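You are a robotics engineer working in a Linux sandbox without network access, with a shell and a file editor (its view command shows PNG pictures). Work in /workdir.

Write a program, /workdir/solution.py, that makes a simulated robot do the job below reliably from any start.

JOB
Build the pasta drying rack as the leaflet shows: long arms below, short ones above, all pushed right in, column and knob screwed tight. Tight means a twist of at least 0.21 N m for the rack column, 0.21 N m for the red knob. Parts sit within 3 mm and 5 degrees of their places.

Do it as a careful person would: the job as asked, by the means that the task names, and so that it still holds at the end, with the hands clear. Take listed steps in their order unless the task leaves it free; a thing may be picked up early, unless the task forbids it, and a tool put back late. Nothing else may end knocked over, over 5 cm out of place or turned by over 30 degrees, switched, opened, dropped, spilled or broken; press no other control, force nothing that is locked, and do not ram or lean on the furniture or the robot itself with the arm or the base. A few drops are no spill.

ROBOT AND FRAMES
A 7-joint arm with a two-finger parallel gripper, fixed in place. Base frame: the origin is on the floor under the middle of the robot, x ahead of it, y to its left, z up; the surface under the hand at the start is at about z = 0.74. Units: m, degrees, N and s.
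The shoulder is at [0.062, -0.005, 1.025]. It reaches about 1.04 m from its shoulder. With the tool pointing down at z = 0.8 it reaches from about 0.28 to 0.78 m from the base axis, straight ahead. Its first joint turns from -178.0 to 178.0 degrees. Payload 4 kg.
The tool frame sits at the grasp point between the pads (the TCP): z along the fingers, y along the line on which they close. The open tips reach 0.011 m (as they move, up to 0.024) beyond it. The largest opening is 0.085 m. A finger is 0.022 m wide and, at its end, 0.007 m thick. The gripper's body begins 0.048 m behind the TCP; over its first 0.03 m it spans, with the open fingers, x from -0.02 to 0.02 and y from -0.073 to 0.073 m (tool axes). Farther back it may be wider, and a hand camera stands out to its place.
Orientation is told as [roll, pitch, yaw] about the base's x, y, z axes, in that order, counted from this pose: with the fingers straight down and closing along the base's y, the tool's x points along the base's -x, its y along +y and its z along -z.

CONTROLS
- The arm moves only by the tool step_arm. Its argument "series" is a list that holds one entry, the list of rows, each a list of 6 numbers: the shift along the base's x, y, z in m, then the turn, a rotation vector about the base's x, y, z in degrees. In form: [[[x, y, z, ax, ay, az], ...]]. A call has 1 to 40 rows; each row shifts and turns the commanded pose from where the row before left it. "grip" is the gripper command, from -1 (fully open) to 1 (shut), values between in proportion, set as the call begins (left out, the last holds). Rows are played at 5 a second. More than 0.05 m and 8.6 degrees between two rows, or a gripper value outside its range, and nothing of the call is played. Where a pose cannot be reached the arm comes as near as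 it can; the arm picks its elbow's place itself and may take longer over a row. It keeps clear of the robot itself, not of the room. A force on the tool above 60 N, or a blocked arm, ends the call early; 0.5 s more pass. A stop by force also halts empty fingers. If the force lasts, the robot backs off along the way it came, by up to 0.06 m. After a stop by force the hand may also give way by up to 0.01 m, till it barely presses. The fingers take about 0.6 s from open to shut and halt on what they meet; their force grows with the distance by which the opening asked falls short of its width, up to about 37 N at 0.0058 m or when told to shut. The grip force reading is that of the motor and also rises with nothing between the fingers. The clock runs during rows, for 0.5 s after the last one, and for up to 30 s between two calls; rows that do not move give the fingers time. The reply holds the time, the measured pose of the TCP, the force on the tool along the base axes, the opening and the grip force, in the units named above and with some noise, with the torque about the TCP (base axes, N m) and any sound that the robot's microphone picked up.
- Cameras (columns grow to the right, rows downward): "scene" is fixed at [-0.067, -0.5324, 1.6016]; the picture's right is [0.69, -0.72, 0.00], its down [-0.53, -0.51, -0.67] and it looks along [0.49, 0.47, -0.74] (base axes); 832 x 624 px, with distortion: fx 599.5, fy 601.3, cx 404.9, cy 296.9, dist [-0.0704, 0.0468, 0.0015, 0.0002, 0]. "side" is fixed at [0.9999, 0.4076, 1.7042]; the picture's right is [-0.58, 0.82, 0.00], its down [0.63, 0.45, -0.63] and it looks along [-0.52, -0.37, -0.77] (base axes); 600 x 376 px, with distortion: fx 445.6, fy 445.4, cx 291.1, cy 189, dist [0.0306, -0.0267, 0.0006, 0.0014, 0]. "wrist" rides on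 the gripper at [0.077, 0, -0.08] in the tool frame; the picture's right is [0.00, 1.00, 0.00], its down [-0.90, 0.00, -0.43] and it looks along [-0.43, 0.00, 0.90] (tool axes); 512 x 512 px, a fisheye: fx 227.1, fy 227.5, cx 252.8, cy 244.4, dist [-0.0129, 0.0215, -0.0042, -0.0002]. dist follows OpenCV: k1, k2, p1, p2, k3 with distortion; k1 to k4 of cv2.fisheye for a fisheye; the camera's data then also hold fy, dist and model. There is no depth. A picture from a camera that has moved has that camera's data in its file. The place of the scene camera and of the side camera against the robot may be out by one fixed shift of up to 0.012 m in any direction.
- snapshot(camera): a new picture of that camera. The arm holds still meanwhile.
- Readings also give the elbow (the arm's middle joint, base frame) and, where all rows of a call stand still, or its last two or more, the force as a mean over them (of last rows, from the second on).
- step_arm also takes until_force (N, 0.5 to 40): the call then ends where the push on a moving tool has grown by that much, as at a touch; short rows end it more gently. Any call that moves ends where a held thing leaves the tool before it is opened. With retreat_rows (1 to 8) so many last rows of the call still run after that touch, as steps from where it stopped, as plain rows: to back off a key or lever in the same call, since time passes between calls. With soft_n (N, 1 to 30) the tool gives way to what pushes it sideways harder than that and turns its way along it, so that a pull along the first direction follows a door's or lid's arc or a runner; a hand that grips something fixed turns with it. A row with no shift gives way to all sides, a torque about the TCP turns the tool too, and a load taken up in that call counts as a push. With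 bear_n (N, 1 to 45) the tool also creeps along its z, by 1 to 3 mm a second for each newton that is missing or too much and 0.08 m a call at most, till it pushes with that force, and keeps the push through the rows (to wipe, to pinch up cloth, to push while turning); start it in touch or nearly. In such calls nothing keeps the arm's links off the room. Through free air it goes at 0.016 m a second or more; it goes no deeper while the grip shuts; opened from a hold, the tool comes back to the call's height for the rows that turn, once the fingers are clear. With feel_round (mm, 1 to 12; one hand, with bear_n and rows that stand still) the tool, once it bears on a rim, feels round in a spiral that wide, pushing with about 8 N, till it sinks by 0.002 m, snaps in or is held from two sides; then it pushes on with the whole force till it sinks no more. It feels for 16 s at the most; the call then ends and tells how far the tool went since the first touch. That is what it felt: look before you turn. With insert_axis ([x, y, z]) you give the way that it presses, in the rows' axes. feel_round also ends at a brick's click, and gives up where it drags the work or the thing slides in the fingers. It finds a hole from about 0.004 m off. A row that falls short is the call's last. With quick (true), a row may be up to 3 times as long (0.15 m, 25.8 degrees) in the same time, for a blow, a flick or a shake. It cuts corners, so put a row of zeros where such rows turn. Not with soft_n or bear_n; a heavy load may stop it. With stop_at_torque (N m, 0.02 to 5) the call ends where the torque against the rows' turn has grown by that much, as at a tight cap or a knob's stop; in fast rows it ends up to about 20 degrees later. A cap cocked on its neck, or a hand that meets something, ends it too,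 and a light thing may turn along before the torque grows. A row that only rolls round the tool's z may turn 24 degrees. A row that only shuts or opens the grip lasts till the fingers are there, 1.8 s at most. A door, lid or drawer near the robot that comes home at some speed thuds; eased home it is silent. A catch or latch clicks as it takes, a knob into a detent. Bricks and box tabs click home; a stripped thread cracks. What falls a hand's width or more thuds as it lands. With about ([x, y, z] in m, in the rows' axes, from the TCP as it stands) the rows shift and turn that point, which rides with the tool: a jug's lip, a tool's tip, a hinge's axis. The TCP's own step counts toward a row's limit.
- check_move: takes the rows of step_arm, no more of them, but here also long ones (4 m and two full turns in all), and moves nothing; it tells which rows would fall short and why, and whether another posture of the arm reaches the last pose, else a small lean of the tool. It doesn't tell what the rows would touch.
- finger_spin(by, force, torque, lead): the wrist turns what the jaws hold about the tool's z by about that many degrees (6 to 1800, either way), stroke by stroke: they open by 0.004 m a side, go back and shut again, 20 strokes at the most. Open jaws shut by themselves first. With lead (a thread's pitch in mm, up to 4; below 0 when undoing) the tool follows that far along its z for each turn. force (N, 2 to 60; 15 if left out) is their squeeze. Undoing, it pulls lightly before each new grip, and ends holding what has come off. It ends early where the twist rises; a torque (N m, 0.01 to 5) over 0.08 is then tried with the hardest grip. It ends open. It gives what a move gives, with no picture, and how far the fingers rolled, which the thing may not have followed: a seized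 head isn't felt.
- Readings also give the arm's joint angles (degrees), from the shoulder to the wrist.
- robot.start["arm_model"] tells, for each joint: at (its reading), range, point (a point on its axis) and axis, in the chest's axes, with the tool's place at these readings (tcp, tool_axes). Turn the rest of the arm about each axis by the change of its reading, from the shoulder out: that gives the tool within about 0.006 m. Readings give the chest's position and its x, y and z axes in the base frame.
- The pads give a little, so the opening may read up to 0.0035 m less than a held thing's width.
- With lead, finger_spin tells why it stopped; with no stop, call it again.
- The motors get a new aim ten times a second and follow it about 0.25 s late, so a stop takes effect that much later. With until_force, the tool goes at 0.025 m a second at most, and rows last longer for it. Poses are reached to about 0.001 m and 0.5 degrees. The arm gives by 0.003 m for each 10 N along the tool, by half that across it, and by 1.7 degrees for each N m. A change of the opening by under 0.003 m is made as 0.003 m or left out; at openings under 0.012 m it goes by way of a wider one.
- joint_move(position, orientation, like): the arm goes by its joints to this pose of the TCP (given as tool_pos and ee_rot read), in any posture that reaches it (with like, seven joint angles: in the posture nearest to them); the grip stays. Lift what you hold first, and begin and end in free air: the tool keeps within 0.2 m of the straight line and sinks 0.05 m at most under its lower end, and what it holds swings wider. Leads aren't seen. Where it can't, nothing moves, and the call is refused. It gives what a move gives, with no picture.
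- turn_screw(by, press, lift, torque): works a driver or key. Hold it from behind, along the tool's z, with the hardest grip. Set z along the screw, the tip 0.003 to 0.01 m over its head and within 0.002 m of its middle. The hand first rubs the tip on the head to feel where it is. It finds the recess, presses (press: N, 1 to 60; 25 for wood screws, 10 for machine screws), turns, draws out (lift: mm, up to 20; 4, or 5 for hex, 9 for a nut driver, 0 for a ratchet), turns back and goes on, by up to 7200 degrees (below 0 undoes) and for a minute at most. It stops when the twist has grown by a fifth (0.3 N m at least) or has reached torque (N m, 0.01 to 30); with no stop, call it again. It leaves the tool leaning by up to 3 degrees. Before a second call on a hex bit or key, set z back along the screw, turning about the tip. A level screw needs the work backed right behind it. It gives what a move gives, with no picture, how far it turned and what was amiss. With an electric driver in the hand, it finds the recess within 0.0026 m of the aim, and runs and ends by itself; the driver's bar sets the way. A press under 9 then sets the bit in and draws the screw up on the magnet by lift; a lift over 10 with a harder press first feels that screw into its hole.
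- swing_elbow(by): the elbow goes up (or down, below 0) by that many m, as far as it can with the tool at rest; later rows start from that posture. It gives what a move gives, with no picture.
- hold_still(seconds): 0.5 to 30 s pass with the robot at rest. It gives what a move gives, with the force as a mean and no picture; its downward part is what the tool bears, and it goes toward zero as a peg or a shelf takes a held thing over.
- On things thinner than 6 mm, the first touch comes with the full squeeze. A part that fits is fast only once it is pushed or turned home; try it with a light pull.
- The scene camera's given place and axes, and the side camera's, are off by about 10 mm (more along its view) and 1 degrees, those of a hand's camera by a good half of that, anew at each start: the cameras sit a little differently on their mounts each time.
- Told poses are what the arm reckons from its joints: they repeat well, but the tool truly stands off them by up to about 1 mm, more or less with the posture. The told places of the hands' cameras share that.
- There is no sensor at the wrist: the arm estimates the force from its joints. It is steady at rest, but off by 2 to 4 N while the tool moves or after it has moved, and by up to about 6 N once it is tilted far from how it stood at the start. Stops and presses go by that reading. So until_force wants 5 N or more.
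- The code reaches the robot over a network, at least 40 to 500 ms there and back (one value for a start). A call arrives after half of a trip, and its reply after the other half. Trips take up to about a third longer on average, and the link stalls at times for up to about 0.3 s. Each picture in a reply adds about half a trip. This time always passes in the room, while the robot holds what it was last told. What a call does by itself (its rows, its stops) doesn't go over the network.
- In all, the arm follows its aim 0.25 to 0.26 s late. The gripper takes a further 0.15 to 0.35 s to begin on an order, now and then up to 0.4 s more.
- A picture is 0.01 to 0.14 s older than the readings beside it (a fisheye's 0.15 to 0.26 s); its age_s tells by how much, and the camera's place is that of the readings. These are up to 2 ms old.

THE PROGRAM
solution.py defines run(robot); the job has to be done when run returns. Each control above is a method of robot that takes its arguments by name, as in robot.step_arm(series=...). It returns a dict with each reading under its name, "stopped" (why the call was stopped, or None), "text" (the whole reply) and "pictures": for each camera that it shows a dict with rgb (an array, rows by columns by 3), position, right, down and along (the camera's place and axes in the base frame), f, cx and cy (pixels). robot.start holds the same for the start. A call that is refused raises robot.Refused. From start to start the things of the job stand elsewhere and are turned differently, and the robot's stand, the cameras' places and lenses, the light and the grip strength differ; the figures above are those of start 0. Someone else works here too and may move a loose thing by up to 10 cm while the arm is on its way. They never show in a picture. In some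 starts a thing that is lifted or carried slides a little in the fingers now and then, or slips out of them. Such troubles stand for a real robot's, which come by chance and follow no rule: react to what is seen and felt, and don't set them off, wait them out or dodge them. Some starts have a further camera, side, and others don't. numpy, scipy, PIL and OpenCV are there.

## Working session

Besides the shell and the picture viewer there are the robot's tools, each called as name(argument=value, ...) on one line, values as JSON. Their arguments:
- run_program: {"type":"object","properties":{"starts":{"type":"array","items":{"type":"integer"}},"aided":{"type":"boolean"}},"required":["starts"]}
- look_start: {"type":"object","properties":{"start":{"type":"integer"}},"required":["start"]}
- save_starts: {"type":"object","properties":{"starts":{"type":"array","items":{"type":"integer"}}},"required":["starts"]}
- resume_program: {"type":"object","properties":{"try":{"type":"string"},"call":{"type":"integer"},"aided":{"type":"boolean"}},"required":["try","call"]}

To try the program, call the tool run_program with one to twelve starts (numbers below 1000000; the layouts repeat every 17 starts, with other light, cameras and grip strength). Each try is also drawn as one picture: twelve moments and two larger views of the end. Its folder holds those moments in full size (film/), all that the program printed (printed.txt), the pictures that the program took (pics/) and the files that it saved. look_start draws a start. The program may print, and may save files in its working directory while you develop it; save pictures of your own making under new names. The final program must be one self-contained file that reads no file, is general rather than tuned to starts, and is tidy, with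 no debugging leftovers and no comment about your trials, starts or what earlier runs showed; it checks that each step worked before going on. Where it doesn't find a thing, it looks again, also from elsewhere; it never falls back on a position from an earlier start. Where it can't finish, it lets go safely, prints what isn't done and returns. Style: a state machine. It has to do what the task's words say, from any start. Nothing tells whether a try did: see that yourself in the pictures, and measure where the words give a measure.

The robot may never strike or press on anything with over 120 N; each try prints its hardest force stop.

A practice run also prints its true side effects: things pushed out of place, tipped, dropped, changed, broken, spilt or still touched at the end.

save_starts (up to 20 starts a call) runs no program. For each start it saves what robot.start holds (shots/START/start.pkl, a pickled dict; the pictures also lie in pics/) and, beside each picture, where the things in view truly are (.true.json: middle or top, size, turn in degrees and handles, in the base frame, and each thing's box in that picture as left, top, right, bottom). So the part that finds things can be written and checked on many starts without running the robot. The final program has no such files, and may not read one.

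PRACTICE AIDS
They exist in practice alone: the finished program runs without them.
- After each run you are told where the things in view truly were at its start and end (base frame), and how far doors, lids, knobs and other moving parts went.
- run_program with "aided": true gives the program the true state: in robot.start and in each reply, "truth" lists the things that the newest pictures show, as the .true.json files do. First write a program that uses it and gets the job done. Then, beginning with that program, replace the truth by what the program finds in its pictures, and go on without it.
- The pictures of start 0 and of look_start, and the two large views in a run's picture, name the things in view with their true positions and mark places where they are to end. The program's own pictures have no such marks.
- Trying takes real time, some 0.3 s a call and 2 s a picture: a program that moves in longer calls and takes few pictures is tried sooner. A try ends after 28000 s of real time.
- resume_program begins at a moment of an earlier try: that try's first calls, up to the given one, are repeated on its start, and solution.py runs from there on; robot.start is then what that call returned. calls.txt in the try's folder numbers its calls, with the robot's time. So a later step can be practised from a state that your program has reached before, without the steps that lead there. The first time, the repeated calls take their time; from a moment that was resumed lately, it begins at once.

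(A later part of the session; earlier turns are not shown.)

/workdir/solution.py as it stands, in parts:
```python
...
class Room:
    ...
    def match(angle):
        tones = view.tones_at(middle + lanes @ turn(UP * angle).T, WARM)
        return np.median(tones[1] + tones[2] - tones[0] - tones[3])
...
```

View /tmp/a.png

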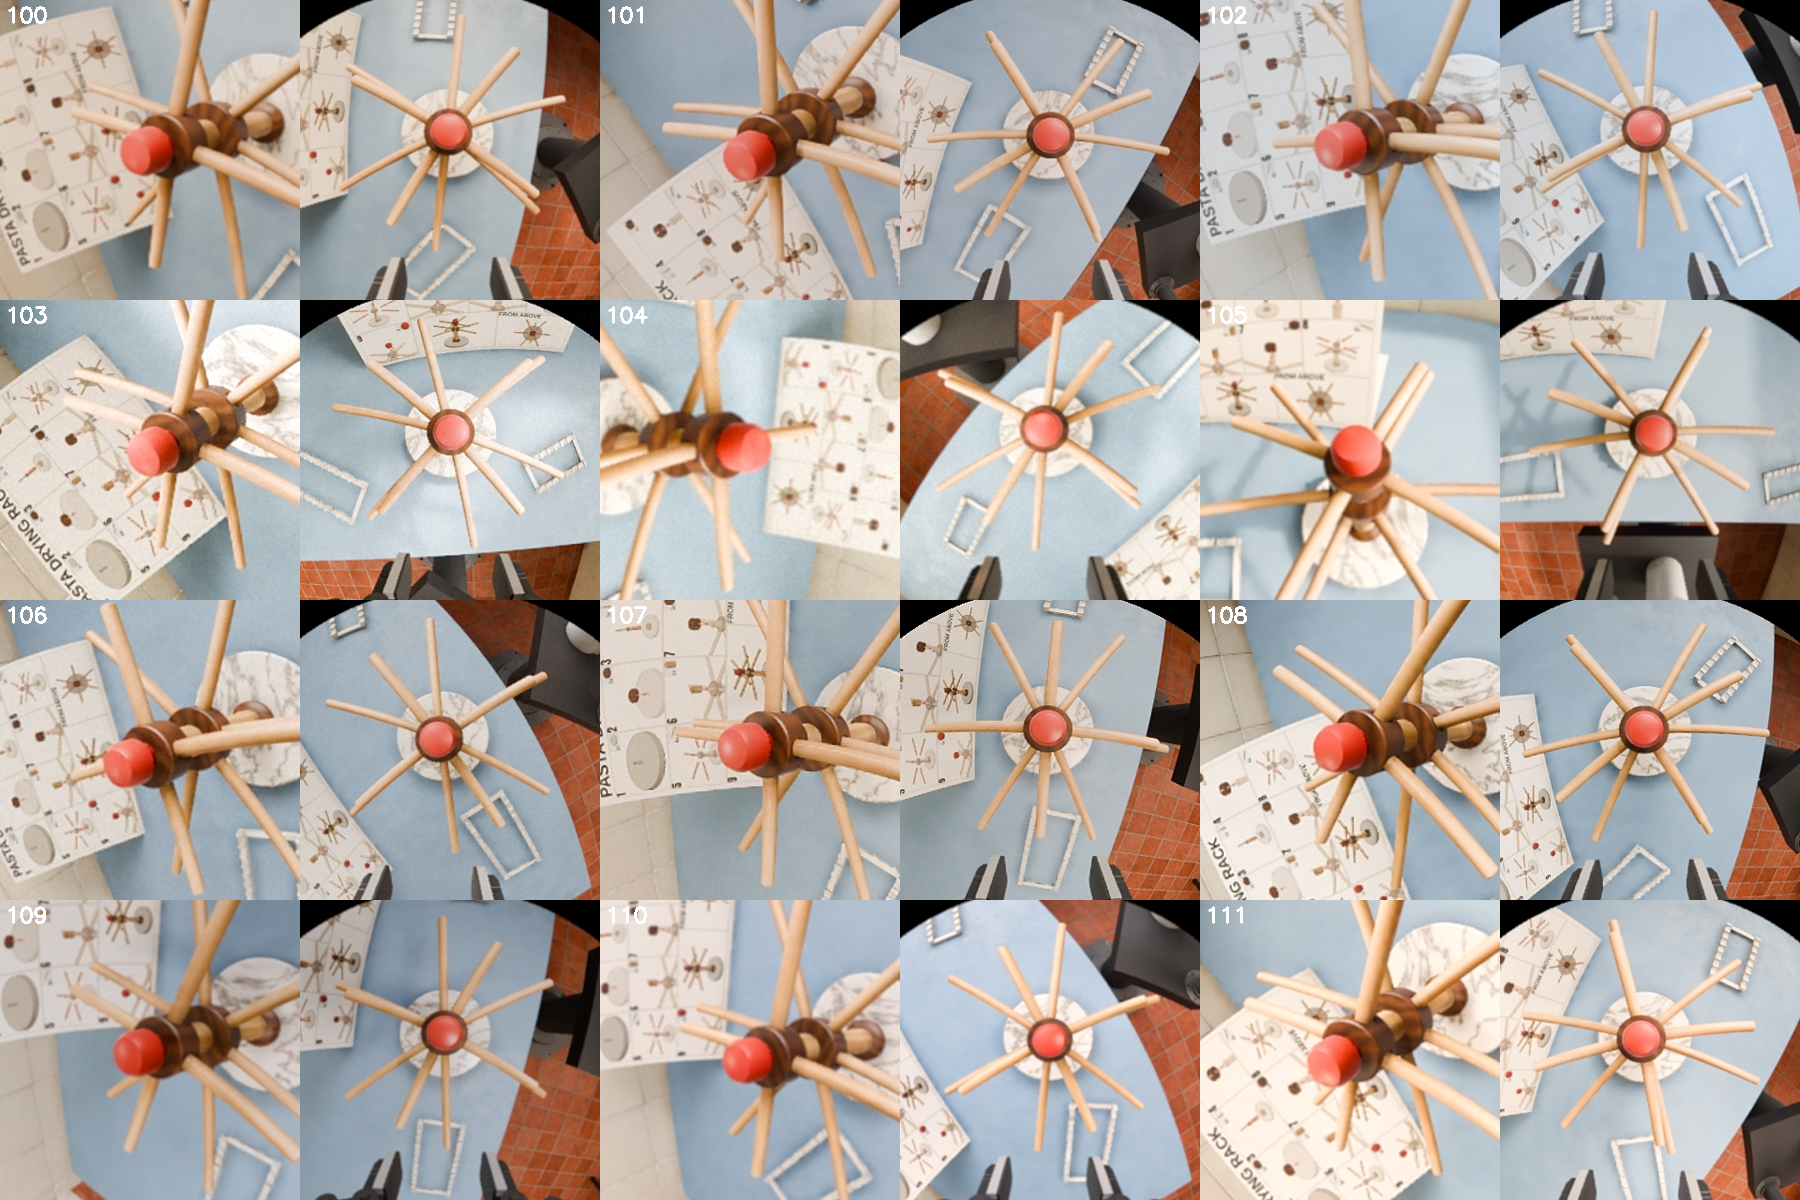

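run_program(starts=[112,113,114,115,116], aided=false)

```text
start 112: the program ran to its end; ended at 1331 s after 486 calls; force stops 0; side effects: none; picture: runs/043_start112/film.png
truly, at the start (base frame, m): marble foot middle [0.456, 0.127, 0.768], turned 84.0 degrees; dark foot collar middle [0.361, -0.434, 0.749], turned 56.0 degrees; large hub middle [0.347, -0.235, 0.752], turned -134.0 degrees; long rack arm middle [0.405, 0.502, 0.758], turned -90.0 degrees; long rack arm middle [0.405, 0.464, 0.758], turned -90.0 degrees; long rack arm middle [0.404, 0.426, 0.758], turned -90.0 degrees; long rack arm middle [0.404, 0.388, 0.758], turned -90.0 degrees; long rack arm middle [0.404, 0.35, 0.758], turned -90.0 degrees; long rack arm middle [0.404, 0.312, 0.758], turned -90.0 degrees; spacer sleeve middle [0.509, -0.453, 0.758], turned 154.0 degrees; small hub middle [0.475, -0.097, 0.752], turned 33.0 degrees; short rack arm middle [0.465, -0.193, 0.758], turned -90.0 degrees; short rack arm middle [0.465, -0.231, 0.758], turned -90.0 degrees; short rack arm middle [0.465, -0.269, 0.758], turned -90.0 degrees; short rack arm middle [0.465, -0.307, 0.758], turned -90.0 degrees; rack column middle [0.487, -0.365, 0.754], turned 174.0 degrees
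truly, at the end (base frame, m): marble foot middle [0.456, 0.127, 0.768], turned 84.0 degrees; dark foot collar middle [0.455, 0.127, 0.776], turned 120.0 degrees; large hub middle [0.456, 0.127, 0.902], turned 52.0 degrees; long rack arm middle [0.419, 0.214, 0.9], turned -157.0 degrees; long rack arm middle [0.513, 0.203, 0.9], turned 144.0 degrees; long rack arm middle [0.549, 0.112, 0.9], turned 80.0 degrees; long rack arm middle [0.492, 0.039, 0.9], turned 22.0 degrees; long rack arm middle [0.397, 0.053, 0.899], turned -39.0 degrees; long rack arm middle [0.362, 0.141, 0.899], turned -98.0 degrees; spacer sleeve middle [0.456, 0.127, 0.932], turned -150.0 degrees; small hub middle [0.456, 0.127, 0.962], turned 173.0 degrees; short rack arm middle [0.522, 0.119, 0.96], turned 82.0 degrees; short rack arm middle [0.463, 0.193, 0.961], turned 174.0 degrees; short rack arm middle [0.39, 0.134, 0.96], turned -96.0 degrees; short rack arm middle [0.448, 0.062, 0.961], turned -7.0 degrees; rack column middle [0.456, 0.127, 0.885], turned 101.0 degrees
Trouble: it found no way there; nothing moved.
Trouble: it found no way there; nothing moved.
Trouble: it found no way there; nothing moved.
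Trouble: it found no way there; nothing moved.
The rack is built.

start 113: the program ran to its end; ended at 1369 s after 477 calls; force stops 0; side effects: none; picture: runs/043_start113/film.png
truly, at the start (base frame, m): marble foot middle [0.412, 0.378, 0.768], turned -64.0 degrees; dark foot collar middle [0.282, 0.245, 0.749], turned 159.0 degrees; large hub middle [0.656, 0.123, 0.752], turned 164.0 degrees; long rack arm middle [0.036, 0.605, 0.758], turned -35.0 degrees; long rack arm middle [0.068, 0.584, 0.758], turned -35.0 degrees; long rack arm middle [0.099, 0.562, 0.758], turned -35.0 degrees; long rack arm middle [0.13, 0.54, 0.758], turned -35.0 degrees; long rack arm middle [0.161, 0.519, 0.758], turned -35.0 degrees; long rack arm middle [0.192, 0.497, 0.758], turned -35.0 degrees; spacer sleeve middle [0.494, 0.177, 0.758], turned -97.0 degrees; small hub middle [0.331, 0.177, 0.752], turned -110.0 degrees; short rack arm middle [0.526, 0.088, 0.758], turned -49.0 degrees; short rack arm middle [0.551, 0.06, 0.758], turned -49.0 degrees; short rack arm middle [0.575, 0.031, 0.758], turned -49.0 degrees; short rack arm middle [0.6, 0.002, 0.758], turned -49.0 degrees; rack column middle [0.843, 0.161, 0.754], turned 84.0 degrees
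truly, at the end (base frame, m): marble foot middle [0.412, 0.378, 0.768], turned -64.0 degrees; dark foot collar middle [0.412, 0.379, 0.776], turned 179.0 degrees; large hub middle [0.412, 0.378, 0.902], turned 166.0 degrees; long rack arm middle [0.321, 0.404, 0.899], turned -106.0 degrees; long rack arm middle [0.345, 0.312, 0.9], turned -46.0 degrees; long rack arm middle [0.437, 0.287, 0.9], turned 15.0 degrees; long rack arm middle [0.504, 0.355, 0.899], turned 78.0 degrees; long rack arm middle [0.477, 0.447, 0.899], turned 138.0 degrees; long rack arm middle [0.386, 0.469, 0.899], turned -163.0 degrees; spacer sleeve middle [0.412, 0.378, 0.932], turned -111.0 degrees; small hub middle [0.412, 0.378, 0.962], turned -16.0 degrees; short rack arm middle [0.476, 0.361, 0.96], turned 74.0 degrees; short rack arm middle [0.43, 0.442, 0.96], turned 164.0 degrees; short rack arm middle [0.348, 0.396, 0.961], turned -106.0 degrees; short rack arm middle [0.393, 0.315, 0.96], turned -17.0 degrees; rack column middle [0.412, 0.378, 0.885], turned -22.0 degrees
Trouble: the long arm does not lie in the fingers as it should.
Trouble: the long arm is not where it was seen.
The rack is built.

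start 114: the program ran to its end; ended at 1201 s after 464 calls; force stops 0; side effects: none; picture: runs/043_start114/film.png
truly, at the start (base frame, m): marble foot middle [0.427, 0.144, 0.768], turned 86.0 degrees; dark foot collar middle [0.482, -0.161, 0.749], turned 149.0 degrees; large hub middle [0.453, -0.02, 0.752], turned 67.0 degrees; long rack arm middle [0.405, 0.473, 0.758], turned -78.0 degrees; long rack arm middle [0.413, 0.435, 0.758], turned -78.0 degrees; long rack arm middle [0.421, 0.398, 0.758], turned -78.0 degrees; long rack arm middle [0.429, 0.361, 0.758], turned -78.0 degrees; long rack arm middle [0.437, 0.324, 0.758], turned -78.0 degrees; long rack arm middle [0.445, 0.287, 0.758], turned -78.0 degrees; spacer sleeve middle [0.675, -0.114, 0.758], turned -103.0 degrees; small hub middle [0.317, -0.134, 0.752], turned 108.0 degrees; short rack arm middle [0.364, -0.221, 0.758], turned -84.0 degrees; short rack arm middle [0.368, -0.259, 0.758], turned -84.0 degrees; short rack arm middle [0.372, -0.297, 0.758], turned -84.0 degrees; short rack arm middle [0.376, -0.335, 0.758], turned -84.0 degrees; rack column middle [0.746, -0.367, 0.754], turned -106.0 degrees
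truly, at the end (base frame, m): marble foot middle [0.427, 0.144, 0.768], turned 86.0 degrees; dark foot collar middle [0.427, 0.143, 0.776], turned -168.0 degrees; large hub middle [0.427, 0.144, 0.902], turned -35.0 degrees; long rack arm middle [0.436, 0.238, 0.9], turned 174.0 degrees; long rack arm middle [0.351, 0.2, 0.9], turned -127.0 degrees; long rack arm middle [0.341, 0.105, 0.9], turned -66.0 degrees; long rack arm middle [0.417, 0.05, 0.899], turned -6.0 degrees; long rack arm middle [0.504, 0.089, 0.9], turned 55.0 degrees; long rack arm middle [0.512, 0.185, 0.899], turned 117.0 degrees; spacer sleeve middle [0.427, 0.144, 0.932], turned -62.0 degrees; small hub middle [0.427, 0.144, 0.962], turned -154.0 degrees; short rack arm middle [0.486, 0.174, 0.961], turned 117.0 degrees; short rack arm middle [0.399, 0.204, 0.96], turned -157.0 degrees; short rack arm middle [0.367, 0.116, 0.96], turned -67.0 degrees; short rack arm middle [0.456, 0.085, 0.96], turned 26.0 degrees; rack column middle [0.427, 0.144, 0.885], turned 59.0 degrees
The rack is built.

start 115: the program ran to its end; ended at 1191 s after 448 calls; force stops 0; side effects: none; picture: runs/043_start115/film.png
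truly, at the start (base frame, m): marble foot middle [0.468, 0.253, 0.768], turned -97.0 degrees; dark foot collar middle [0.3, 0.027, 0.749], turned 158.0 degrees; large hub middle [0.312, -0.167, 0.752], turned 164.0 degrees; long rack arm middle [0.487, 0.598, 0.758], turned -96.0 degrees; long rack arm middle [0.483, 0.56, 0.758], turned -96.0 degrees; long rack arm middle [0.479, 0.523, 0.758], turned -96.0 degrees; long rack arm middle [0.475, 0.485, 0.758], turned -96.0 degrees; long rack arm middle [0.47, 0.447, 0.758], turned -96.0 degrees; long rack arm middle [0.466, 0.409, 0.758], turned -96.0 degrees; spacer sleeve middle [0.397, -0.235, 0.758], turned -106.0 degrees; small hub middle [0.335, -0.345, 0.752], turned -8.0 degrees; short rack arm middle [0.461, -0.024, 0.758], turned -106.0 degrees; short rack arm middle [0.45, -0.061, 0.758], turned -106.0 degrees; short rack arm middle [0.44, -0.097, 0.758], turned -106.0 degrees; short rack arm middle [0.43, -0.134, 0.758], turned -106.0 degrees; rack column middle [0.584, -0.217, 0.754], turned -104.0 degrees
truly, at the end (base frame, m): marble foot middle [0.468, 0.253, 0.768], turned -97.0 degrees; dark foot collar middle [0.467, 0.252, 0.776], turned -138.0 degrees; large hub middle [0.468, 0.253, 0.902], turned 94.0 degrees; long rack arm middle [0.473, 0.158, 0.9], turned 3.0 degrees; long rack arm middle [0.552, 0.21, 0.9], turned 63.0 degrees; long rack arm middle [0.546, 0.306, 0.901], turned -56.0 degrees; long rack arm middle [0.461, 0.347, 0.899], turned 4.0 degrees; long rack arm middle [0.382, 0.293, 0.899], turned 65.0 degrees; long rack arm middle [0.389, 0.2, 0.9], turned 124.0 degrees; spacer sleeve middle [0.468, 0.253, 0.932], turned -51.0 degrees; small hub middle [0.468, 0.253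, 0.962], turned -27.0 degrees; short rack arm middle [0.409, 0.285, 0.96], turned 61.0 degrees; short rack arm middle [0.498, 0.312, 0.96], turned -28.0 degrees; short rack arm middle [0.527, 0.222, 0.96], turned -119.0 degrees; short rack arm middle [0.437, 0.194, 0.96], turned 151.0 degrees; rack column middle [0.468, 0.253, 0.885], turned 123.0 degrees
The rack is built.

start 116: the program ran to its end; ended at 1133 s after 444 calls; force stops 0; side effects: none; picture: runs/043_start116/film.png
truly, at the start (base frame, m): marble foot middle [0.4, 0.423, 0.768], turned 102.0 degrees; dark foot collar middle [0.639, 0.326, 0.749], turned 140.0 degrees; large hub middle [0.627, 0.045, 0.752], turned -31.0 degrees; long rack arm middle [0.148, 0.678, 0.758], turned -66.0 degrees; long rack arm middle [0.164, 0.643, 0.758], turned -66.0 degrees; long rack arm middle [0.179, 0.608, 0.758], turned -66.0 degrees; long rack arm middle [0.194, 0.573, 0.758], turned -66.0 degrees; long rack arm middle [0.209, 0.538, 0.758], turned -66.0 degrees; long rack arm middle [0.224, 0.504, 0.758], turned -66.0 degrees; spacer sleeve middle [0.737, -0.045, 0.758], turned 96.0 degrees; small hub middle [0.795, 0.16, 0.752], turned -98.0 degrees; short rack arm middle [0.513, 0.224, 0.758], turned -29.0 degrees; short rack arm middle [0.547, 0.205, 0.758], turned -29.0 degrees; short rack arm middle [0.58, 0.186, 0.758], turned -29.0 degrees; short rack arm middle [0.613, 0.168, 0.758], turned -29.0 degrees; rack column middle [0.846, 0.165, 0.754], turned 103.0 degrees
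truly, at the end (base frame, m): marble foot middle [0.4, 0.423, 0.768], turned 102.0 degrees; dark foot collar middle [0.4, 0.422, 0.776], turned 150.0 degrees; large hub middle [0.4, 0.423, 0.902], turned -96.0 degrees; long rack arm middle [0.324, 0.479, 0.9], turned -127.0 degrees; long rack arm middle [0.313, 0.386, 0.9], turned -67.0 degrees; long rack arm middle [0.39, 0.329, 0.9], turned -6.0 degrees; long rack arm middle [0.476, 0.367, 0.9], turned 54.0 degrees; long rack arm middle [0.486, 0.463, 0.899], turned 115.0 degrees; long rack arm middle [0.409, 0.517, 0.899], turned 174.0 degrees; spacer sleeve middle [0.4, 0.423, 0.932], turned 131.0 degrees; small hub middle [0.4, 0.423, 0.962], turned 25.0 degrees; short rack arm middle [0.46, 0.453, 0.96], turned 116.0 degrees; short rack arm middle [0.373, 0.484, 0.961], turned -157.0 degrees; short rack arm middle [0.339, 0.396, 0.96], turned -66.0 degrees; short rack arm middle [0.426, 0.363, 0.96], turned 24.0 degrees; rack column middle [0.4, 0.423, 0.885], turned -40.0 degrees
The rack is built.
```

```bash
cd /workdir; python3 - <<'E'
import numpy as np,cv2,glob,re
D={112:((456,127),[(419,214),(513,203),(549,112),(492,39),(397,53),(362,141)],(456,127),[(522,119),(463,193),(390,134),(448,62)]),
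113:((412,378),[(321,404),(345,312),(437,287),(504,355),(477,447),(386,469)],(412,378),[(476,361),(430,442),(348,396),(393,315)]),
114:((427,144),[(436,238),(351,200),(341,105),(417,50),(504,89),(512,185)],(427,144),[(486,174),(399,204),(367,116),(456,85)]),
115:((468,253),[(473,158),(552,210),(546,306),(461,347),(382,293),(389,200)],(468,253),[(409,285),(498,312),(527,222),(437,194)]),
116:((400,423),[(324,479),(313,386),(390,329),(476,367),(486,463),(409,517)],(400,423),[(460,453),(373,484),(339,396),(426,363)])}
ims=[]
for s,(a,L,b,S) in D.items():
    L=np.array(L)-a; S=np.array(S)-b
    az=lambda v,n: np.degrees(np.angle(np.exp(1j*n*np.arctan2(v[:,1],v[:,0])).mean())/n)
    d='runs/043_start%d'%s
    k=''.join({'step_arm':'s','snapshot':'P','finger_spin':'F','joint_move':'J'}.get(l.split()[3] if len(l.split())>3 else '','o') for l in open(d+'/calls.txt') if l.strip())
    i=k.index('F'); j=k.index('P',i)
    print(s,'long out %.1f'%(np.hypot(*L.T).max()-94.5),'short out %.1f'%(np.hypot(*S.T).max()-66),'short vs long %.1f'%((az(S,4)-az(L,6)+15)%30-15),'tightening calls',len(re.match(r'P+([so]*)',k[j:]).group(1)))
    if s==112: print(k)
    pics=sorted(glob.glob(d+'/pics/*wrist.png')); a,b=[cv2.imread(p) for p in pics[-2:]]
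    im=np.hstack([cv2.resize(a[20:260,136:376],(300,300),interpolation=cv2.INTER_CUBIC),cv2.resize(b[:320,96:416],(300,300),interpolation=cv2.INTER_CUBIC)])
    cv2.putText(im,str(s),(5,22),0,0.7,(255,255,255),2); ims.append(im)
ims.append(ims[0]*0)
cv2.imwrite('/tmp/a.png',np.vstack([np.hstack(ims[i:i+3]) for i in (0,3)]))
E
grep -n -B3 -A3 joint_move runs/043_start112/calls.txt | head -40; cmp solution.py runs/043_start112/solution.py && echo "solution.py is the tried file"; grep -n "#" solution.py; grep -nE "pickle|truth|open\(|DEV|^import|^from" solution.py; tail -5 solution.py
```

```text
112 long out 0.6 short out 0.5 short vs long 1.5 tightening calls 28
ssoPsoPsoPsoPsoPsoPsoPsoPsoPsoPssoPsssssosososososososssssoPsssssosososoJsPssssssPssssPssssssssssssssosPsssssPsssssPssosFFFssssPsssssssssssssssssssssssssssoPsssssPsssssPssoPsssssPsPsssssssssPssPssssssPsPssssssssPssPsssssPsPsssssssssssPssPsssssPsPsssssPsPssssssssPssPsssssoPsPssssssssPssPsssssoPsPsssssssssPsoPsoPsPsPsPssoPsssssPsssssPssPsssssPssssssPssPssssssPsPsssssssssssoPssPsssssoPsPssssssssPssPsssssoPsPssssssssPssPsssssoPsPsssssssssssPsPsoPsPsPssPsssssPssssssPsssssssFFFsssPsP
113 long out 0.3 short out 0.5 short vs long -1.2 tightening calls 28
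114 long out 0.1 short out 0.2 short vs long 1.3 tightening calls 27
115 long out 0.6 short out 1.1 short vs long -1.6 tightening calls 27
116 long out 0.3 short out 1.1 short vs long 0.5 tightening calls 28
70-70 150.7 s swing_elbow
71-71 151.7 s step_arm
72-72 152.8 s swing_elbow
73:73 162.9 s joint_move
74-74 164.3 s step_arm
75-75 164.5 s snapshot
76-76 166.9 s step_arm
solution.py is the tried file
44:# ---------------------------------------------------------------- geometry
112:# ---------------------------------------------------------------- the arm
364:# ---------------------------------------------------------------- pictures
457:# ---------------------------------------------------------------- the parts
634:# ---------------------------------------------------------------- finding things
937:# ---------------------------------------------------------------- grips
1022:# ---------------------------------------------------------------- handling
1243:# ---------------------------------------------------------------- the job
1258:    # ------------------------------------------------------------ finding and fetching
1418:    # ------------------------------------------------------------ the parts on the stud and the rod
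1554:    # ------------------------------------------------------------ the arms
1764:    # ------------------------------------------------------------ the end
8:import re
9:from collections import Counter
10:from contextlib import suppress
11:from itertools import islice, product
13:import cv2
14:import numpy as np
15:from scipy.ndimage import map_coordinates
16:from scipy.spatial.transform import Rotation


def run(robot):
    job = Job(robot)
    job.run(job.survey)
```

View /tmp/a.png

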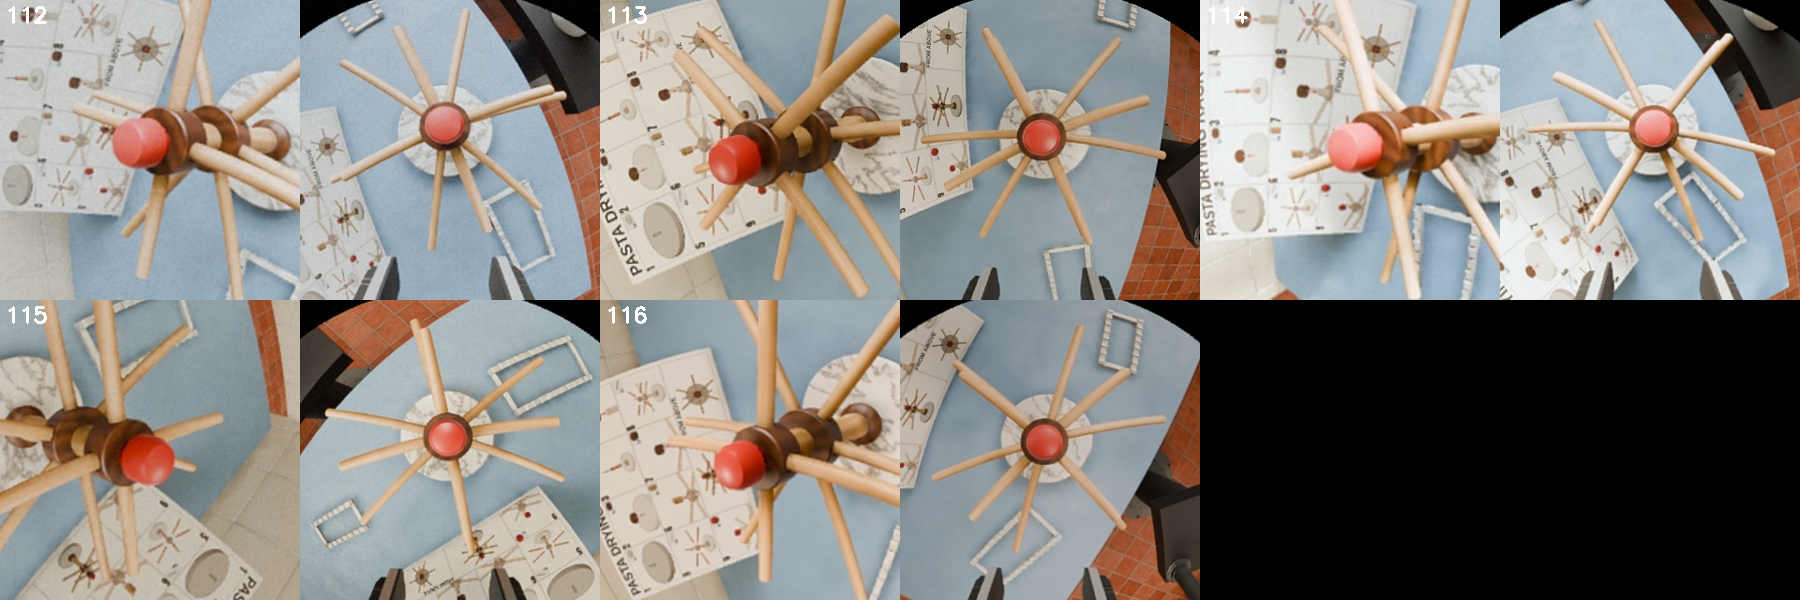

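```bash
cd /workdir && cmp solution.py /tmp/solution_042.py && echo identical && wc -l solution.py && python3 -m py_compile solution.py && echo compiles && grep -nE "truth|open\(|pickle|imread|imwrite|np\.load" solution.py | head
```

```text
identical
1812 solution.py
compiles
```

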